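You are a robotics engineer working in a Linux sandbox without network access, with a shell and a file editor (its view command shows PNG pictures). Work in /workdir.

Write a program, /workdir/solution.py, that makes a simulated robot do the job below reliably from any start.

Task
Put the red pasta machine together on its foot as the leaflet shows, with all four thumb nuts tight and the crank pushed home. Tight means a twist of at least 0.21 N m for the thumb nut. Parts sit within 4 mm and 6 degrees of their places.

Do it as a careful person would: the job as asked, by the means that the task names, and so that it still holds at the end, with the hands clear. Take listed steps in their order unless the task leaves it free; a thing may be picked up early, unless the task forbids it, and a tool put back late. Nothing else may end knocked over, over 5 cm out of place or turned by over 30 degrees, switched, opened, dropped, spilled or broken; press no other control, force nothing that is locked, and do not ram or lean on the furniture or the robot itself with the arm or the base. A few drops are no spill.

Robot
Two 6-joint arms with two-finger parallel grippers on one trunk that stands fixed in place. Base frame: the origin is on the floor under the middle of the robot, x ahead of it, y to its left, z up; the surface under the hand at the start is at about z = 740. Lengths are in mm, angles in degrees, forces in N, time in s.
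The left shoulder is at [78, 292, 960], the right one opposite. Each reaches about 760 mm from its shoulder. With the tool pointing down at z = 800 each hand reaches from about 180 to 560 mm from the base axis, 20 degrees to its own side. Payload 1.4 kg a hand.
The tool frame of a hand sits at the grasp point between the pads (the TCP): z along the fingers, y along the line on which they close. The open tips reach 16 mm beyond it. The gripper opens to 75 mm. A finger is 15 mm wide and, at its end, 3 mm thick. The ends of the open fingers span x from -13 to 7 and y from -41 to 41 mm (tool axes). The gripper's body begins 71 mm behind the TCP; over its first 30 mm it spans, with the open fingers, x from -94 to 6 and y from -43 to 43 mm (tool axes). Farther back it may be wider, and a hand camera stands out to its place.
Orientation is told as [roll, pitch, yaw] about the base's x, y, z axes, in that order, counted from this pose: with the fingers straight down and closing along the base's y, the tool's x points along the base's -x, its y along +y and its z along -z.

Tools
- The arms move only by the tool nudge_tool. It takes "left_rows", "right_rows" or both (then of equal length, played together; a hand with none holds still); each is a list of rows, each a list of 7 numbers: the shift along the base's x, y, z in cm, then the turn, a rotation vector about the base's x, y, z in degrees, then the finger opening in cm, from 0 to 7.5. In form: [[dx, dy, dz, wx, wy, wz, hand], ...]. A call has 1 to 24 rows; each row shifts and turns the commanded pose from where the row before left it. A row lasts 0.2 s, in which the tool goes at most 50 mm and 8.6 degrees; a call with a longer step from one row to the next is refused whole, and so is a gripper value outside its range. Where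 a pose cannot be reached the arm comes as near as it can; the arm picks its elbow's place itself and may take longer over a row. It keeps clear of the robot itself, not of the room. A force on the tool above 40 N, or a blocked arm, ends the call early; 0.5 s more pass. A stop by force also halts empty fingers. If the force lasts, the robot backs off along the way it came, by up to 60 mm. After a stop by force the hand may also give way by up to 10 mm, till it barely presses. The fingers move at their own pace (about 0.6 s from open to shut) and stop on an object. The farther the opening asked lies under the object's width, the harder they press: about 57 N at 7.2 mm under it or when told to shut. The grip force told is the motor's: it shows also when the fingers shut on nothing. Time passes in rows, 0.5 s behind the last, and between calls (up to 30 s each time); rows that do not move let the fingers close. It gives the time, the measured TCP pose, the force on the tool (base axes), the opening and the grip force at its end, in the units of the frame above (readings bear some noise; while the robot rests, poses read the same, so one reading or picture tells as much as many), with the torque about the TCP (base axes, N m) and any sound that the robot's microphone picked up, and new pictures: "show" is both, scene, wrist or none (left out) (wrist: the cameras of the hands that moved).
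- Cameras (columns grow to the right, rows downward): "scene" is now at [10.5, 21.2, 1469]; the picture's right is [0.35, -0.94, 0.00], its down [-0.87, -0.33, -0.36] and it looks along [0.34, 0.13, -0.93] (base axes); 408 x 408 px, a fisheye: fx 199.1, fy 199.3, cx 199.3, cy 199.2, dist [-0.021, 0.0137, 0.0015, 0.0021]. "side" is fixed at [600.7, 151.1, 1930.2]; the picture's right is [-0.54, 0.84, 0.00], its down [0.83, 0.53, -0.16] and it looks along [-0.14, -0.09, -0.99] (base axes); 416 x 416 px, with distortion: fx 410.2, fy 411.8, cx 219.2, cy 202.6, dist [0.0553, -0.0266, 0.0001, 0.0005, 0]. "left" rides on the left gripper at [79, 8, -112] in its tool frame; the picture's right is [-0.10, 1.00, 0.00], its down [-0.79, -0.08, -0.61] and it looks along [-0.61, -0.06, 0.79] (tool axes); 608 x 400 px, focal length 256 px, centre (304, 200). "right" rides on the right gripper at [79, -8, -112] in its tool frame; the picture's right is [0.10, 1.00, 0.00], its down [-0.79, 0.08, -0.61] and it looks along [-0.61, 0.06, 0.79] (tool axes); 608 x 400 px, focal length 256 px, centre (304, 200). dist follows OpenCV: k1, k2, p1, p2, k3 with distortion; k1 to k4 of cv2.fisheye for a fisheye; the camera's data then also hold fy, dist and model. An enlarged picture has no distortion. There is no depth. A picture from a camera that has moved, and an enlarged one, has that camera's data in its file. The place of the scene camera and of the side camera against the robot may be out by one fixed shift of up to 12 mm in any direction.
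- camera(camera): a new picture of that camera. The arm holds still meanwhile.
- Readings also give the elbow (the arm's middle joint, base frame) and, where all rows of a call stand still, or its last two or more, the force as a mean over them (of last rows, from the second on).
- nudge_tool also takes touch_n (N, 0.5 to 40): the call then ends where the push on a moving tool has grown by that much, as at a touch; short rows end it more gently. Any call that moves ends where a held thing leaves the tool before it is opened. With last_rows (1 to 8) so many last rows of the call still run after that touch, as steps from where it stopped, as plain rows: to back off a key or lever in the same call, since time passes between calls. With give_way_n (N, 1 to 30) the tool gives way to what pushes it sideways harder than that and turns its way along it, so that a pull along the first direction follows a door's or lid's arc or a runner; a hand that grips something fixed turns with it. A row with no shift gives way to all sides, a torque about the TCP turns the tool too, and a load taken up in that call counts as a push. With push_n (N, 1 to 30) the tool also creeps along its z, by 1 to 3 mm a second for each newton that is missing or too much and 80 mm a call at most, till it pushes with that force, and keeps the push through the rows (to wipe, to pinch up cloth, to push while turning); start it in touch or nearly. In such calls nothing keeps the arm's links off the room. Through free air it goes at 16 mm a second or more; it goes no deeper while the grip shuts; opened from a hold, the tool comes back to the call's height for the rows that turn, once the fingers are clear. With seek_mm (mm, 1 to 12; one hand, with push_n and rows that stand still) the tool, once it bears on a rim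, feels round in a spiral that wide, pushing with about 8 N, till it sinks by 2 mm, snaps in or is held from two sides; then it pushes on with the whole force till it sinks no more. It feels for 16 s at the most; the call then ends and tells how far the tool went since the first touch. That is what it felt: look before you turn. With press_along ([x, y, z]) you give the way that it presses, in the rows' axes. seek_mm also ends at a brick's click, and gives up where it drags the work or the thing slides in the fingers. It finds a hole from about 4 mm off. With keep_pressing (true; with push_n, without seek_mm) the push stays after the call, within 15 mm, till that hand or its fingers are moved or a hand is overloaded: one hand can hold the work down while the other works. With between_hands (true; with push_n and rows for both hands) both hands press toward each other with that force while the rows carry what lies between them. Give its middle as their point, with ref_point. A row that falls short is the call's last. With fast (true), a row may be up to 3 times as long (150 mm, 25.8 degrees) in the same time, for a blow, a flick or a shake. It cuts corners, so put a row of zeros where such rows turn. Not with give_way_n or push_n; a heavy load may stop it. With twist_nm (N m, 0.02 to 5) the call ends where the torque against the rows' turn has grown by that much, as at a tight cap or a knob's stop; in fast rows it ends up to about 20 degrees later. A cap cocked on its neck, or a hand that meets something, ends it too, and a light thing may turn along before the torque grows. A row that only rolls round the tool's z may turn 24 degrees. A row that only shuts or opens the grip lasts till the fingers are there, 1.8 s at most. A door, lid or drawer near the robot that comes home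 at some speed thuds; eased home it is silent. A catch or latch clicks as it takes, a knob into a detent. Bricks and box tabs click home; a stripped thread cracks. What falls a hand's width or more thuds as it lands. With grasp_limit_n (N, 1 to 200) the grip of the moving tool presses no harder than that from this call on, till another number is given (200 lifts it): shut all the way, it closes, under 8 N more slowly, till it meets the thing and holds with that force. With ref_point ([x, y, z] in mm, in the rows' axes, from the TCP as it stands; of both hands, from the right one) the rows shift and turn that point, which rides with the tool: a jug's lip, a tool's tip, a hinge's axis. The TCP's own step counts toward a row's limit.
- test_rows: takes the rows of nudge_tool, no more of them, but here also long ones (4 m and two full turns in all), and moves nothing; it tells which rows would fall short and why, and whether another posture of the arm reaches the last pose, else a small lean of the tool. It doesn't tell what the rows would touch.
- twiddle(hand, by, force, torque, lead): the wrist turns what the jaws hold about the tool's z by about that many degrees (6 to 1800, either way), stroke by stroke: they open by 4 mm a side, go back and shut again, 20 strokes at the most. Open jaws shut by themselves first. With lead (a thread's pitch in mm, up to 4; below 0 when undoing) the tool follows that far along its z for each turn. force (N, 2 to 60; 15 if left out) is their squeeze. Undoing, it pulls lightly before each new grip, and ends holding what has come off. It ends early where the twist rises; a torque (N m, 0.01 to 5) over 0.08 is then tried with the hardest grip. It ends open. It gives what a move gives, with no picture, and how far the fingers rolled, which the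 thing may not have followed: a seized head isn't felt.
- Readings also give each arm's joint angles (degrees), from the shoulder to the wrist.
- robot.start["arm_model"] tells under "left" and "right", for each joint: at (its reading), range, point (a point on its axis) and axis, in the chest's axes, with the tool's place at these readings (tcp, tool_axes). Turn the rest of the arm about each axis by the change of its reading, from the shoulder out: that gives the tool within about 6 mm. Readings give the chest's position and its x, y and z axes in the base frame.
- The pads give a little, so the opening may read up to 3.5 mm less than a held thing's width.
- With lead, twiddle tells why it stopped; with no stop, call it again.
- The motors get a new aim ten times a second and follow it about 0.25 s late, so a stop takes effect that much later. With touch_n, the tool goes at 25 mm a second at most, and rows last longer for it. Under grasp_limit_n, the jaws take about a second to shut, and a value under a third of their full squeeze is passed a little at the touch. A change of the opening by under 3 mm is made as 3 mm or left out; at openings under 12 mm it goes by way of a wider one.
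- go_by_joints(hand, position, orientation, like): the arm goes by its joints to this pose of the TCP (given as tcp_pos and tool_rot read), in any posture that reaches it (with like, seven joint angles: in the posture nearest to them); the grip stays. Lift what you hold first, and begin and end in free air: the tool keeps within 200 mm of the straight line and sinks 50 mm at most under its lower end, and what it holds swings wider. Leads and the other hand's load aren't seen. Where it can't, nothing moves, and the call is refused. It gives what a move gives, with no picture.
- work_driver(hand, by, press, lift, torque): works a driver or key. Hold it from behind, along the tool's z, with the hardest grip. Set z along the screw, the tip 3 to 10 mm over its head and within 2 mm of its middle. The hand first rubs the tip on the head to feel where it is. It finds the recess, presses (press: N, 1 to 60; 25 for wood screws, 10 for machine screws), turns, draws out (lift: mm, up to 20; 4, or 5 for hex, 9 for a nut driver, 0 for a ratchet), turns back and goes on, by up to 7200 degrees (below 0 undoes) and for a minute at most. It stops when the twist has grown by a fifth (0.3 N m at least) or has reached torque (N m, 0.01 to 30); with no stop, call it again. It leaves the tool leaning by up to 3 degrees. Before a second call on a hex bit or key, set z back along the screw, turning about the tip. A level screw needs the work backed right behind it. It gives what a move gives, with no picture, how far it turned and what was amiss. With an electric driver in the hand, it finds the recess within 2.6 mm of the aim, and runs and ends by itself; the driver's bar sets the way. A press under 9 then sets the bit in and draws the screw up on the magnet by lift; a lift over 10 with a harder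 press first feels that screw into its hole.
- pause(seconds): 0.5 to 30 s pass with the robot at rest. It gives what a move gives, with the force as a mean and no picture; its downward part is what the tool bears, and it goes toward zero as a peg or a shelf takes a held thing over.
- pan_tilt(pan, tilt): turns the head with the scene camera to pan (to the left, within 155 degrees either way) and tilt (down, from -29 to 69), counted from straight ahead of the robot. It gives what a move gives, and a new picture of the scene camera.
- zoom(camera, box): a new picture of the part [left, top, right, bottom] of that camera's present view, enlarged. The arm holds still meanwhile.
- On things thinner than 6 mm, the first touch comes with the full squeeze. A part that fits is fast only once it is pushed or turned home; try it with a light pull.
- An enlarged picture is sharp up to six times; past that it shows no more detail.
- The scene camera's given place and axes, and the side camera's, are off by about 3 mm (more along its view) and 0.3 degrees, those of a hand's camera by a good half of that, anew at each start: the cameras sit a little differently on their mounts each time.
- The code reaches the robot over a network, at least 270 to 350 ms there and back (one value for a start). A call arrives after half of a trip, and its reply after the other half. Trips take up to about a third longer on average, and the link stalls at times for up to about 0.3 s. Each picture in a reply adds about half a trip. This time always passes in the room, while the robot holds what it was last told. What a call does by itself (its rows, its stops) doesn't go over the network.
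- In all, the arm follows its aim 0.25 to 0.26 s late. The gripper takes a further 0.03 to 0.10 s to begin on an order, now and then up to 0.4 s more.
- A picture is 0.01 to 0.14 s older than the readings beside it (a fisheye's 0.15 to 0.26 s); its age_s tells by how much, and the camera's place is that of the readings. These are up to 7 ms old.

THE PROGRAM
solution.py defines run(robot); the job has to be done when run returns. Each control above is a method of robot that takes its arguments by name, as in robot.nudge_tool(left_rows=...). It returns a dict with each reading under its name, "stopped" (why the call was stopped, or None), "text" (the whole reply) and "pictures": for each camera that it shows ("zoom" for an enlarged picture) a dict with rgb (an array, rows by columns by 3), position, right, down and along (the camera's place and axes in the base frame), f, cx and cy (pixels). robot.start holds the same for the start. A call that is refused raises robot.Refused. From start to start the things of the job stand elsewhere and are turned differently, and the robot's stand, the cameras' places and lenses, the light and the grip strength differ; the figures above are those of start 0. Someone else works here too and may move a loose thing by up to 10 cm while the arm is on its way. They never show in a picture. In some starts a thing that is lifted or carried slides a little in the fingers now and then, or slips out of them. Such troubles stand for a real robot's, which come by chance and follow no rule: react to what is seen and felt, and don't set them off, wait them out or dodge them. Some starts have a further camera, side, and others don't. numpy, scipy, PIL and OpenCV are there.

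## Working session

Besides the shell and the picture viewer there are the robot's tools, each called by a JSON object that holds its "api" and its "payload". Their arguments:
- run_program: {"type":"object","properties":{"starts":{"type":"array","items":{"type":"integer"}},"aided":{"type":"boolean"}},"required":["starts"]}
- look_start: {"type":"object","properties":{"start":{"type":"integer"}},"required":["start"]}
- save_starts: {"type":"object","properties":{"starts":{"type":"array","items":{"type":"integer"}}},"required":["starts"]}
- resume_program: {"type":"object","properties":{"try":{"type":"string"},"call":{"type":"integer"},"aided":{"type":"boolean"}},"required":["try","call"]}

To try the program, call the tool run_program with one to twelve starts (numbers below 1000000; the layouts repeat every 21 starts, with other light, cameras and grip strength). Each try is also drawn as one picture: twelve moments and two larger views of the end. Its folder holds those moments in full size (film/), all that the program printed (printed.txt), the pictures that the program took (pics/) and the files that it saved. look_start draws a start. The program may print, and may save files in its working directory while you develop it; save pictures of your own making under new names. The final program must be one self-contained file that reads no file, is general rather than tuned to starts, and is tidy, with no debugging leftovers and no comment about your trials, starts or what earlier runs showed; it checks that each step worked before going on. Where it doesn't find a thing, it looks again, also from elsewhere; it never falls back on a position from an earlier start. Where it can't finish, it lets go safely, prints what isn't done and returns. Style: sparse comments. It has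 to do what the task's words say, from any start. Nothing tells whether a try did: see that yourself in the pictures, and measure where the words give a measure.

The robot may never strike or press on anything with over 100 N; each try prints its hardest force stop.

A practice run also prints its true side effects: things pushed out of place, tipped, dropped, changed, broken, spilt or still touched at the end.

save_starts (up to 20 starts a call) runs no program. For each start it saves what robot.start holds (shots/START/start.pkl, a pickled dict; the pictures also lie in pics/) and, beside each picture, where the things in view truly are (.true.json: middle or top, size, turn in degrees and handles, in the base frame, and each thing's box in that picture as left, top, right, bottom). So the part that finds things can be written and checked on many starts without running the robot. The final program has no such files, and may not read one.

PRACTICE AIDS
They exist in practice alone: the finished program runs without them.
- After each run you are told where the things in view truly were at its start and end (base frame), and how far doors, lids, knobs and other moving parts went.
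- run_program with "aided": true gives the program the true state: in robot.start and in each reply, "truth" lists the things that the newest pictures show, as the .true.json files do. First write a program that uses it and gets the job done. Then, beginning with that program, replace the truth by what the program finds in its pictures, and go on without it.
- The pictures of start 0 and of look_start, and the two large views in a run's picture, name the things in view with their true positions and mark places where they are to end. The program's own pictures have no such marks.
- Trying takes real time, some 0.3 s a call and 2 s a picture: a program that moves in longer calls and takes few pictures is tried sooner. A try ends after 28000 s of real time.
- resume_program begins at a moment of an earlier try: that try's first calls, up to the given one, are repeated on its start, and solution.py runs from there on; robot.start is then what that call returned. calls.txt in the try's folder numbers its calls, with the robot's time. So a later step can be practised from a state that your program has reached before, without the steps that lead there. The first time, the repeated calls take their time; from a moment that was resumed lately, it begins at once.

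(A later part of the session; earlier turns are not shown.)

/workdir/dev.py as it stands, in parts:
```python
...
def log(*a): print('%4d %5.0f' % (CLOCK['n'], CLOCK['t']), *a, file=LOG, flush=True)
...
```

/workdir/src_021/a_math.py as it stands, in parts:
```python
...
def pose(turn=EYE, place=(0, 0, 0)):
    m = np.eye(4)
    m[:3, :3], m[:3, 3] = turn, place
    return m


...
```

```bash
cd /workdir; cat > ov.sh <<'E'
#!/bin/bash
grep -E "^ *[0-9]+ +[0-9]+ +(==|TROUBLE|FINI|DONE|REFUSED|found|forgot|TEXT)|Error" /workdir/runs/$1/log.txt | grep -v "torque grew" | sed -E 's/array//g; s/ +/ /g; s/\[ /[/g; s/ \]/]/g; s/([0-9])\.[0-9]*/\1/g; s/ slant \[-?0 -?0 -?0\]//; s/ pinch.*//; s/ rough 0//; s/ gap 9//; s/; the commanded pose.*//' | cut -c1-130
E
chmod +x ov.sh; ./ov.sh 021_start41; echo; ./ov.sh 021_start30
```

```text
 11 11 == dial frame left from [565 219 770] to [517 139 788] cost 4 final 1 lean 18 18
 47 96 == crank frame left from [628 15 771] to [299 0 740] cost 23 final 0 lean 63 63
 50 104 TROUBLE the crank frame is gone
 60 113 found [('crank frame', ([627, 15, 770]), ([0, 0, 1]))] missing []
 60 113 == crank frame left from [627 15 770] to [299 0 740] cost 23 final 0 lean 63 63
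 75 154 == crank frame right from [308 -3 771] to [516 -34 788] cost 4 final 1 lean 27 27
 107 225 == chute left from [366 26 757] to [517 52 794] cost 7 final 1 lean 27 27
 134 280 == scraper right from [437 -197 755] to [530 52 828] cost 12 final 1 lean 45 45
 162 335 == scraper right from [648 -80 747] to [503 52 828] cost 7 final 1 lean 36 36
 194 395 == bearing left from [353 374 755] to [530 -34 840] cost 6 final 1 lean 36 36
 227 453 == bearing left from [480 403 755] to [530 139 840] cost 3 final 1 lean 18 18
 247 489 == bearing left from [590 445 754] to [503 -34 840] cost 6 final 1 lean 36 36
 273 536 == bearing left from [607 372 755] to [503 139 840] cost 4 final 1 lean 27 27
 347 678 TROUBLE the bearing does not go in
 353 695 == bearing left from [361 478 755] to [503 139 840] cost 2 final 1 lean 9 9
 376 731 == roller right from [389 -197 760] to [530 52 856] cost 2 final 1 lean 19 30
 404 781 == roller right from [337 -197 760] to [503 52 856] cost 5 final 1 lean 1 48
 441 840 == yoke left from [515 524 760] to [516 -34 850] cost 6 final 1 lean 36 36
 502 982 == yoke left from [326 244 760] to [517 139 850] cost 4 final 1 lean 18 18
 527 1027 == nut right from [664 -265 748] to [559 -35 882] cost 9 final 1 lean 36 36
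 608 1143 TROUBLE the nut does not go on
 614 1159 == nut right from [532 -436 748] to [559 -35 882] cost 9 final 1 lean 36 36
 698 1277 TROUBLE the nut does not go on
 703 1290 == nut right from [569 -193 748] to [559 -35 882] cost 9 final 1 lean 36 36
 738 1346 == screw right lean 54 range 126
 807 1568 TEXT stopped in row 12 (right hand): the held thing left the tool
 821 1594 == nut left from [329 -24 748] to [560 138 882] cost 6 final 1 lean 27 27
 870 1672 == screw left lean 45 range 132
 907 1798 TEXT None ['left hand out of reach, approached as far as the arm can: row 1 (row 1: joint 4 at its end (1 is at the shou
 910 1803 TROUBLE out of reach
 910 1803 == screw left lean 54 range 144
 919 1820 TEXT None ['left hand out of reach, approached as far as the arm can: row 1 (row 1: joint 4 at its end (1 is at the shou
 922 1824 TROUBLE out of reach
 922 1824 == screw left lean 36 range 132
 934 1850 TEXT None ['left hand out of reach, approached as far as the arm can: row 1 (row 1: joint 4 at its end (1 is at the shou
 937 1854 TROUBLE out of reach
 937 1854 == screw left lean 45 range 60
 989 1978 == nut right from [411 -476 748] to [473 -34 882] cost 4 final 1 lean 18 18
1017 2031 == screw right lean 27 range 150
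1080 2238 TROUBLE the nut is gone
1093 2252 found [] missing ['nut']
1093 2252 found [] missing ['nut']
1096 2261 found [] missing ['nut']
1096 2261 found [] missing ['nut']
1097 2261 found [] missing ['nut']
1097 2261 found [] missing ['nut']
1098 2261 found [] missing ['nut']
1098 2261 found [] missing ['nut']
1099 2261 found [] missing ['nut']
1099 2261 found [] missing ['nut']
1100 2261 found [] missing ['nut']
1100 2261 found [] missing ['nut']
1101 2261 found [] missing ['nut']
1101 2261 found [] missing ['nut']
1104 2268 found [] missing ['nut']
1104 2268 found [] missing ['nut']
1105 2268 found [] missing ['nut']
1105 2268 found [] missing ['nut']
1106 2268 found [] missing ['nut']
1106 2268 found [] missing ['nut']
1107 2268 found [] missing ['nut']
1107 2268 found [('nut', ([617, -241, 753]), ([0, 1, 0]))] missing []
1109 2268 == nut right from [338 -333 748] to [473 -34 882] cost 4 final 1 lean 18 18
1226 2463 TROUBLE the nut does not go on
1232 2479 == nut right from [326 -375 748] to [473 -34 882] cost 4 final 1 lean 18 18
1370 2700 TROUBLE the nut does not go on
1376 2717 == nut right from [301 -398 748] to [473 -34 882] cost 4 final 1 lean 18 18
1508 2936 TEXT stopped in row 3 (right hand): the force on the tool passed its limit at 40 N (the readings are from after the stop
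1508 2936 TROUBLE stopped in row 3 (right hand): the force on the tool passed its limit at 40 N (the readings are from after the s
1509 2942 TEXT None ['stops so far: 1, the hardest at 40 N']
1511 2945 TEXT None ['stops so far: 1, the hardest at 40 N']
1512 2946 TEXT None ['stops so far: 1, the hardest at 40 N']
1513 2948 TEXT None ['stops so far: 1, the hardest at 40 N']
1513 2948 == nut right from [328 24 748] to [473 -34 882] cost 4 final 1 lean 18 18
1514 2951 TEXT None ['stops so far: 1, the hardest at 40 N']
1515 2955 TEXT None ['stops so far: 1, the hardest at 40 N']
1517 2958 TEXT None ['stops so far: 1, the hardest at 40 N']
1519 2960 TEXT None ['stops so far: 1, the hardest at 40 N']
1520 2962 TEXT None ['stops so far: 1, the hardest at 40 N']
1521 2963 TEXT None ['stops so far: 1, the hardest at 40 N']
1522 2965 TEXT None ['stops so far: 1, the hardest at 40 N']
1524 2971 TEXT None ['stops so far: 1, the hardest at 40 N']
1525 2973 TEXT None ['stops so far: 1, the hardest at 40 N']
1527 2976 TEXT None ['stops so far: 1, the hardest at 40 N']
1530 2980 TEXT None ['stops so far: 1, the hardest at 40 N']
1531 2982 TEXT None ['stops so far: 1, the hardest at 40 N']
1532 2984 TEXT None ['stops so far: 1, the hardest at 40 N']
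1533 2985 TEXT None ['stops so far: 1, the hardest at 40 N']
1534 2987 TEXT None ['stops so far: 1, the hardest at 40 N']
1537 2992 TEXT None ['stops so far: 1, the hardest at 40 N']
1538 2993 TEXT None ['stops so far: 1, the hardest at 40 N']
1539 2995 TEXT None ['stops so far: 1, the hardest at 40 N']
1541 2998 TEXT None ['stops so far: 1, the hardest at 40 N']
1542 3000 TEXT None ['stops so far: 1, the hardest at 40 N']
1543 3001 TEXT None ['stops so far: 1, the hardest at 40 N']
1544 3003 TEXT None ['stops so far: 1, the hardest at 40 N']
1547 3008 TEXT None ['stops so far: 1, the hardest at 40 N']
1548 3009 TEXT None ['stops so far: 1, the hardest at 40 N']
1549 3011 TEXT None ['stops so far: 1, the hardest at 40 N']
1551 3014 TEXT None ['stops so far: 1, the hardest at 40 N']
1552 3016 TEXT None ['stops so far: 1, the hardest at 40 N']
1553 3017 TEXT None ['stops so far: 1, the hardest at 40 N']
1555 3020 TEXT None ['stops so far: 1, the hardest at 40 N']
1556 3022 TEXT None ['stops so far: 1, the hardest at 40 N']
1557 3024 TEXT None ['stops so far: 1, the hardest at 40 N']
1558 3025 TEXT None ['stops so far: 1, the hardest at 40 N']
1559 3027 TEXT None ['stops so far: 1, the hardest at 40 N']
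1560 3029 TEXT None ['stops so far: 1, the hardest at 40 N']
1561 3030 TEXT None ['stops so far: 1, the hardest at 40 N']
1564 3035 TEXT None ['stops so far: 1, the hardest at 40 N']
1565 3037 TEXT None ['stops so far: 1, the hardest at 40 N']
1566 3038 TEXT None ['stops so far: 1, the hardest at 40 N']
1567 3040 TEXT None ['stops so far: 1, the hardest at 40 N']
1568 3042 TEXT None ['stops so far: 1, the hardest at 40 N']
1571 3047 TEXT None ['stops so far: 1, the hardest at 40 N']
1572 3048 TEXT None ['stops so far: 1, the hardest at 40 N']
1573 3050 TEXT None ['stops so far: 1, the hardest at 40 N']
1575 3053 TEXT None ['stops so far: 1, the hardest at 40 N']
1576 3055 TEXT None ['stops so far: 1, the hardest at 40 N']
1577 3056 TEXT None ['stops so far: 1, the hardest at 40 N']
1579 3060 TEXT None ['stops so far: 1, the hardest at 40 N']
1580 3061 TEXT None ['stops so far: 1, the hardest at 40 N']
1581 3063 TEXT None ['stops so far: 1, the hardest at 40 N']
1582 3065 TEXT None ['stops so far: 1, the hardest at 40 N']
1583 3066 TEXT None ['stops so far: 1, the hardest at 40 N']
1584 3068 TEXT None ['stops so far: 1, the hardest at 40 N']
1585 3070 TEXT None ['stops so far: 1, the hardest at 40 N']
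1588 3075 TEXT None ['stops so far: 1, the hardest at 40 N']
1589 3076 TEXT None ['stops so far: 1, the hardest at 40 N']
1590 3078 TEXT None ['stops so far: 1, the hardest at 40 N']
1592 3081 TEXT None ['stops so far: 1, the hardest at 40 N']
1593 3083 TEXT None ['stops so far: 1, the hardest at 40 N']
1594 3084 TEXT None ['stops so far: 1, the hardest at 40 N']
1596 3087 TEXT None ['stops so far: 1, the hardest at 40 N']
1597 3089 TEXT None ['stops so far: 1, the hardest at 40 N']
1598 3091 TEXT None ['stops so far: 1, the hardest at 40 N']
1599 3092 TEXT None ['stops so far: 1, the hardest at 40 N']
1600 3094 TEXT None ['stops so far: 1, the hardest at 40 N']
1601 3096 TEXT None ['stops so far: 1, the hardest at 40 N']
1602 3097 TEXT None ['stops so far: 1, the hardest at 40 N']
1605 3102 TEXT None ['stops so far: 1, the hardest at 40 N']
1606 3104 TEXT None ['stops so far: 1, the hardest at 40 N']
1607 3106 TEXT None ['stops so far: 1, the hardest at 40 N']
1609 3109 TEXT None ['stops so far: 1, the hardest at 40 N']
1610 3110 TEXT None ['stops so far: 1, the hardest at 40 N']
1611 3112 TEXT None ['stops so far: 1, the hardest at 40 N']
1613 3115 TEXT None ['stops so far: 1, the hardest at 40 N']
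1614 3117 TEXT None ['stops so far: 1, the hardest at 40 N']
1615 3119 TEXT None ['stops so far: 1, the hardest at 40 N']
1616 3120 TEXT stopped in row 3 (right hand): the force on the tool passed its limit at 40 N (the readings are from after the stop
1616 3120 TROUBLE stopped in row 3 (right hand): the force on the tool passed its limit at 40 N (the readings are from after the s
1617 3126 TEXT None ['stops so far: 2, the hardest at 40 N']
1619 3129 TEXT None ['stops so far: 2, the hardest at 40 N']
1620 3131 TEXT None ['stops so far: 2, the hardest at 40 N']
1621 3133 TEXT None ['stops so far: 2, the hardest at 40 N']
1621 3133 == nut right from [328 -26 748] to [473 -34 882] cost 4 final 1 lean 18 18
1622 3136 TEXT None ['stops so far: 2, the hardest at 40 N']
1623 3140 TEXT None ['stops so far: 2, the hardest at 40 N']
1625 3142 TEXT None ['stops so far: 2, the hardest at 40 N']
1627 3145 TEXT None ['stops so far: 2, the hardest at 40 N']
1628 3147 TEXT None ['stops so far: 2, the hardest at 40 N']
1629 3149 TEXT None ['stops so far: 2, the hardest at 40 N']
1631 3155 TEXT None ['stops so far: 2, the hardest at 40 N']
1632 3157 TEXT None ['stops so far: 2, the hardest at 40 N']
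1634 3159 TEXT None ['stops so far: 2, the hardest at 40 N']
1637 3163 TEXT None ['stops so far: 2, the hardest at 40 N']
1638 3165 TEXT None ['stops so far: 2, the hardest at 40 N']
1640 3168 TEXT None ['stops so far: 2, the hardest at 40 N']
1641 3170 TEXT None ['stops so far: 2, the hardest at 40 N']
1642 3171 TEXT None ['stops so far: 2, the hardest at 40 N']
1643 3173 TEXT None ['stops so far: 2, the hardest at 40 N']
1646 3178 TEXT None ['stops so far: 2, the hardest at 40 N']
1647 3179 TEXT None ['stops so far: 2, the hardest at 40 N']
1648 3181 TEXT None ['stops so far: 2, the hardest at 40 N']
1649 3182 TEXT None ['stops so far: 2, the hardest at 40 N']
1652 3187 TEXT None ['stops so far: 2, the hardest at 40 N']
1653 3188 TEXT None ['stops so far: 2, the hardest at 40 N']
1655 3192 TEXT None ['stops so far: 2, the hardest at 40 N']
1656 3193 TEXT None ['stops so far: 2, the hardest at 40 N']
1657 3195 TEXT None ['stops so far: 2, the hardest at 40 N']
1658 3196 TEXT None ['stops so far: 2, the hardest at 40 N']
1661 3201 TEXT None ['stops so far: 2, the hardest at 40 N']
1662 3203 TEXT None ['stops so far: 2, the hardest at 40 N']
1663 3204 TEXT None ['stops so far: 2, the hardest at 40 N']
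1664 3206 TEXT None ['stops so far: 2, the hardest at 40 N']
1665 3208 TEXT None ['stops so far: 2, the hardest at 40 N']
1668 3212 TEXT None ['stops so far: 2, the hardest at 40 N']
1669 3214 TEXT None ['stops so far: 2, the hardest at 40 N']
1670 3216 TEXT None ['stops so far: 2, the hardest at 40 N']
1672 3219 TEXT None ['stops so far: 2, the hardest at 40 N']
1673 3221 TEXT None ['stops so far: 2, the hardest at 40 N']
1674 3222 TEXT None ['stops so far: 2, the hardest at 40 N']
1676 3225 TEXT None ['stops so far: 2, the hardest at 40 N']
1677 3227 TEXT None ['stops so far: 2, the hardest at 40 N']
1678 3229 TEXT None ['stops so far: 2, the hardest at 40 N']
1679 3231 TEXT None ['stops so far: 2, the hardest at 40 N']
1680 3232 TEXT None ['stops so far: 2, the hardest at 40 N']
1681 3234 TEXT None ['stops so far: 2, the hardest at 40 N']
1682 3236 TEXT None ['stops so far: 2, the hardest at 40 N']
1685 3240 TEXT None ['stops so far: 2, the hardest at 40 N']
1686 3242 TEXT None ['stops so far: 2, the hardest at 40 N']
1687 3244 TEXT None ['stops so far: 2, the hardest at 40 N']
1689 3247 TEXT None ['stops so far: 2, the hardest at 40 N']
1690 3249 TEXT None ['stops so far: 2, the hardest at 40 N']
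1691 3250 TEXT None ['stops so far: 2, the hardest at 40 N']
1693 3254 TEXT None ['stops so far: 2, the hardest at 40 N']
1694 3255 TEXT None ['stops so far: 2, the hardest at 40 N']
1695 3257 TEXT None ['stops so far: 2, the hardest at 40 N']
1696 3258 TEXT None ['stops so far: 2, the hardest at 40 N']
1697 3260 TEXT None ['stops so far: 2, the hardest at 40 N']
1698 3262 TEXT None ['stops so far: 2, the hardest at 40 N']
1699 3264 TEXT None ['stops so far: 2, the hardest at 40 N']
1702 3268 TEXT None ['stops so far: 2, the hardest at 40 N']
1703 3270 TEXT None ['stops so far: 2, the hardest at 40 N']
1704 3272 TEXT None ['stops so far: 2, the hardest at 40 N']
1706 3275 TEXT None ['stops so far: 2, the hardest at 40 N']
1707 3277 TEXT None ['stops so far: 2, the hardest at 40 N']
1708 3278 TEXT None ['stops so far: 2, the hardest at 40 N']
1710 3281 TEXT None ['stops so far: 2, the hardest at 40 N']
1711 3283 TEXT None ['stops so far: 2, the hardest at 40 N']
1712 3285 TEXT None ['stops so far: 2, the hardest at 40 N']
1713 3286 TEXT None ['stops so far: 2, the hardest at 40 N']
1714 3288 TEXT None ['stops so far: 2, the hardest at 40 N']
1715 3290 TEXT None ['stops so far: 2, the hardest at 40 N']
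1716 3291 TEXT None ['stops so far: 2, the hardest at 40 N']
1719 3296 TEXT None ['stops so far: 2, the hardest at 40 N']
1720 3297 TEXT None ['stops so far: 2, the hardest at 40 N']
1721 3299 TEXT None ['stops so far: 2, the hardest at 40 N']
1723 3302 TEXT None ['stops so far: 2, the hardest at 40 N']
1724 3304 TEXT None ['stops so far: 2, the hardest at 40 N']
1725 3305 TEXT None ['stops so far: 2, the hardest at 40 N']
1727 3309 TEXT None ['stops so far: 2, the hardest at 40 N']
1728 3310 TEXT None ['stops so far: 2, the hardest at 40 N']
1729 3312 TEXT None ['stops so far: 2, the hardest at 40 N']
1730 3314 TEXT None ['stops so far: 2, the hardest at 40 N']
1731 3316 TEXT None ['stops so far: 2, the hardest at 40 N']
1732 3317 TEXT None ['stops so far: 2, the hardest at 40 N']
1733 3319 TEXT None ['stops so far: 2, the hardest at 40 N']
1736 3324 TEXT None ['stops so far: 2, the hardest at 40 N']
1737 3325 TEXT None ['stops so far: 2, the hardest at 40 N']
1738 3327 TEXT None ['stops so far: 2, the hardest at 40 N']
1740 3330 TEXT None ['stops so far: 2, the hardest at 40 N']
1741 3332 TEXT None ['stops so far: 2, the hardest at 40 N']
1742 3333 TEXT None ['stops so far: 2, the hardest at 40 N']
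1744 3337 TEXT None ['stops so far: 2, the hardest at 40 N']
1745 3338 TEXT None ['stops so far: 2, the hardest at 40 N']
1746 3340 TEXT None ['stops so far: 2, the hardest at 40 N']
1747 3342 TEXT None ['stops so far: 2, the hardest at 40 N']
1748 3343 TEXT None ['stops so far: 2, the hardest at 40 N']
1749 3345 TEXT None ['stops so far: 2, the hardest at 40 N']
1750 3347 TEXT None ['stops so far: 2, the hardest at 40 N']
1751 3347 TROUBLE the nut does not go on

 11 10 == scraper right from [642 -150 747] to [380 50 740] cost 20 final 0 rough 1 lean 19 9 slant [-15 -0 20]
 35 77 == dial frame left from [530 49 770] to [299 275 740] cost 10 final 0 lean 18 18
 61 130 == dial frame left from [302 275 771] to [514 -9 788] cost 5 final 1 lean 27 27
 90 188 == crank frame right from [545 -456 770] to [513 -183 788] cost 3 final 1 lean 18 18
 117 242 == chute right from [353 -82 757] to [514 -96 794] cost 8 final 1 lean 0 0
 126 260 TEXT stopped in row 7 (right hand): the held thing left the tool
 126 260 TROUBLE stopped in row 7 (right hand): the held thing left the tool
 140 275 forgot scraper [386 54 747] 0 0
 140 275 found [('scraper', ([390 , 47, 747]), ([0, -0, 1])), ('chute', ([347, -89, 757]), ([0, 0, 1]))] missing []
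 140 275 == chute right from [347 -89 757] to [514 -96 794] cost 8 final 1 lean 0 0
 164 329 == scraper right from [390 47 747] to [527 -96 828] cost 3 final 1 lean 27 27
 234 478 == scraper right from [468 -307 755] to [500 -96 828] cost 3 final 1 lean 9 9
 260 526 == bearing right from [317 15 754] to [527 -183 840] cost 2 final 1 lean 9 9
 270 545 TEXT stopped in row 5 (right hand): the held thing left the tool
 270 545 TROUBLE stopped in row 5 (right hand): the held thing left the tool
 282 554 found [('bearing', ([334, 45 , 754]), ([0, -0, 1]))] missing []
 282 554 == bearing right from [334 45 754] to [527 -183 840] cost 2 final 1 lean 9 9
 284 567 TROUBLE the bearing is not as it seemed
 284 567 == bearing left from [525 237 754] to [305 -25 740] cost 5 final 0 lean 0 0
 300 610 == bearing right from [303 -25 755] to [527 -183 840] cost 2 final 1 lean 9 9
 320 651 == bearing left from [548 271 754] to [527 -9 840] cost 6 final 1 lean 36 36
 344 695 == bearing left from [578 370 755] to [305 -50 740] cost 5 final 0 lean 18 18
 361 732 == bearing right from [303 -47 755] to [500 -183 840] cost 2 final 1 lean 9 9
 387 783 == bearing left from [334 54 755] to [330 -25 770] cost 41 final 0 lean 3 0
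 404 819 == bearing left from [327 -24 755] to [355 300 770] cost 41 final 0 lean 0 0
 414 835 TEXT stopped in row 5 (left hand): the held thing left the tool
 414 835 TROUBLE stopped in row 5 (left hand): the held thing left the tool
 427 848 found [('bearing', ([333, -29 , 755]), ([-0 , -0, 1]))] missing []
 427 848 == bearing right from [333 -29 755] to [500 -9 840] cost 4 final 1 lean 27 27
 429 857 TROUBLE the bearing is not as it seemed
 429 857 == bearing right from [330 -24 752] to [292 -117 751] cost 19 final 0 lean 2 0
 443 882 == bearing right from [304 -125 751] to [317 -92 751] cost 19 final 0 lean 0 0
 458 906 == bearing right from [330 -100 751] to [292 -117 751] cost 19 final 0 lean 0 0
 471 927 == bearing right from [303 -125 751] to [317 -117 751] cost 19 final 0 lean 0 0
 485 949 == bearing right from [329 -125 751] to [292 -92 751] cost 19 final 0 lean 0 0
 498 970 == bearing right from [303 -101 751] to [500 -9 840] cost 33 final 1 lean 18 72
 527 1017 == roller right from [328 -450 757] to [527 -96 856] cost 1 final 1 lean 4 12
 565 1089 == roller right from [384 -305 760] to [500 -96 856] cost 5 final 1 lean 0 48
 593 1143 == yoke right from [318 108 760] to [513 -183 850] cost 4 final 1 lean 18 18
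 651 1274 TROUBLE the yoke does not go in
 657 1290 == yoke right from [333 175 760] to [513 -183 850] cost 5 final 1 lean 18 18
 736 1476 TROUBLE the yoke does not go in
 743 1494 == yoke right from [328 101 760] to [513 -183 850] cost 5 final 1 lean 18 18
 766 1535 == yoke left from [549 150 760] to [514 -9 850] cost 5 final 1 lean 27 27
 793 1582 == nut right from [623 -318 748] to [556 -183 882] cost 5 final 1 lean 27 27
 816 1626 == screw right lean 36 range 144
 862 1799 TEXT None ['right hand out of reach, approached as far as the arm can: row 5 (row 5: joint 4 at its end (1 is at the sho
 865 1803 TROUBLE out of reach
 865 1803 == screw right lean 36 range 144
 875 1823 TEXT None ['right hand out of reach, approached as far as the arm can: row 1 (row 1: joint 4 at its end (1 is at the sho
 878 1828 TROUBLE out of reach
 878 1828 == screw right lean 36 range 144
 890 1847 TEXT None ['right hand out of reach, approached as far as the arm can: row 1 (row 1: joint 4 at its end (1 is at the sho
 891 1848 TROUBLE out of reach
 891 1848 == screw right lean 36 range 144
 901 1868 TEXT None ['right hand out of reach, approached as far as the arm can: row 1 (row 1: joint 4 at its end (1 is at the sho
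 904 1872 TROUBLE out of reach
 904 1872 == screw right lean 36 range 144
 917 1900 TEXT None ['right hand out of reach, approached as far as the arm can: row 1 (row 1: joint 4 at its end (1 is at the sho
 918 1901 TROUBLE out of reach
 918 1901 == screw right lean 36 range 144
 944 1963 TEXT stopped in row 24 (right hand): the held thing left the tool
 952 1976 == nut right from [538 -251 748] to [557 -9 882] cost 10 final 1 lean 36 36
 976 2016 == screw left lean 54 range 108
1030 2206 TEXT None ["left hand out of reach, approached as far as the arm can: row 1 (row 1: the arm can't take that pose from th
1033 2210 TROUBLE out of reach
```

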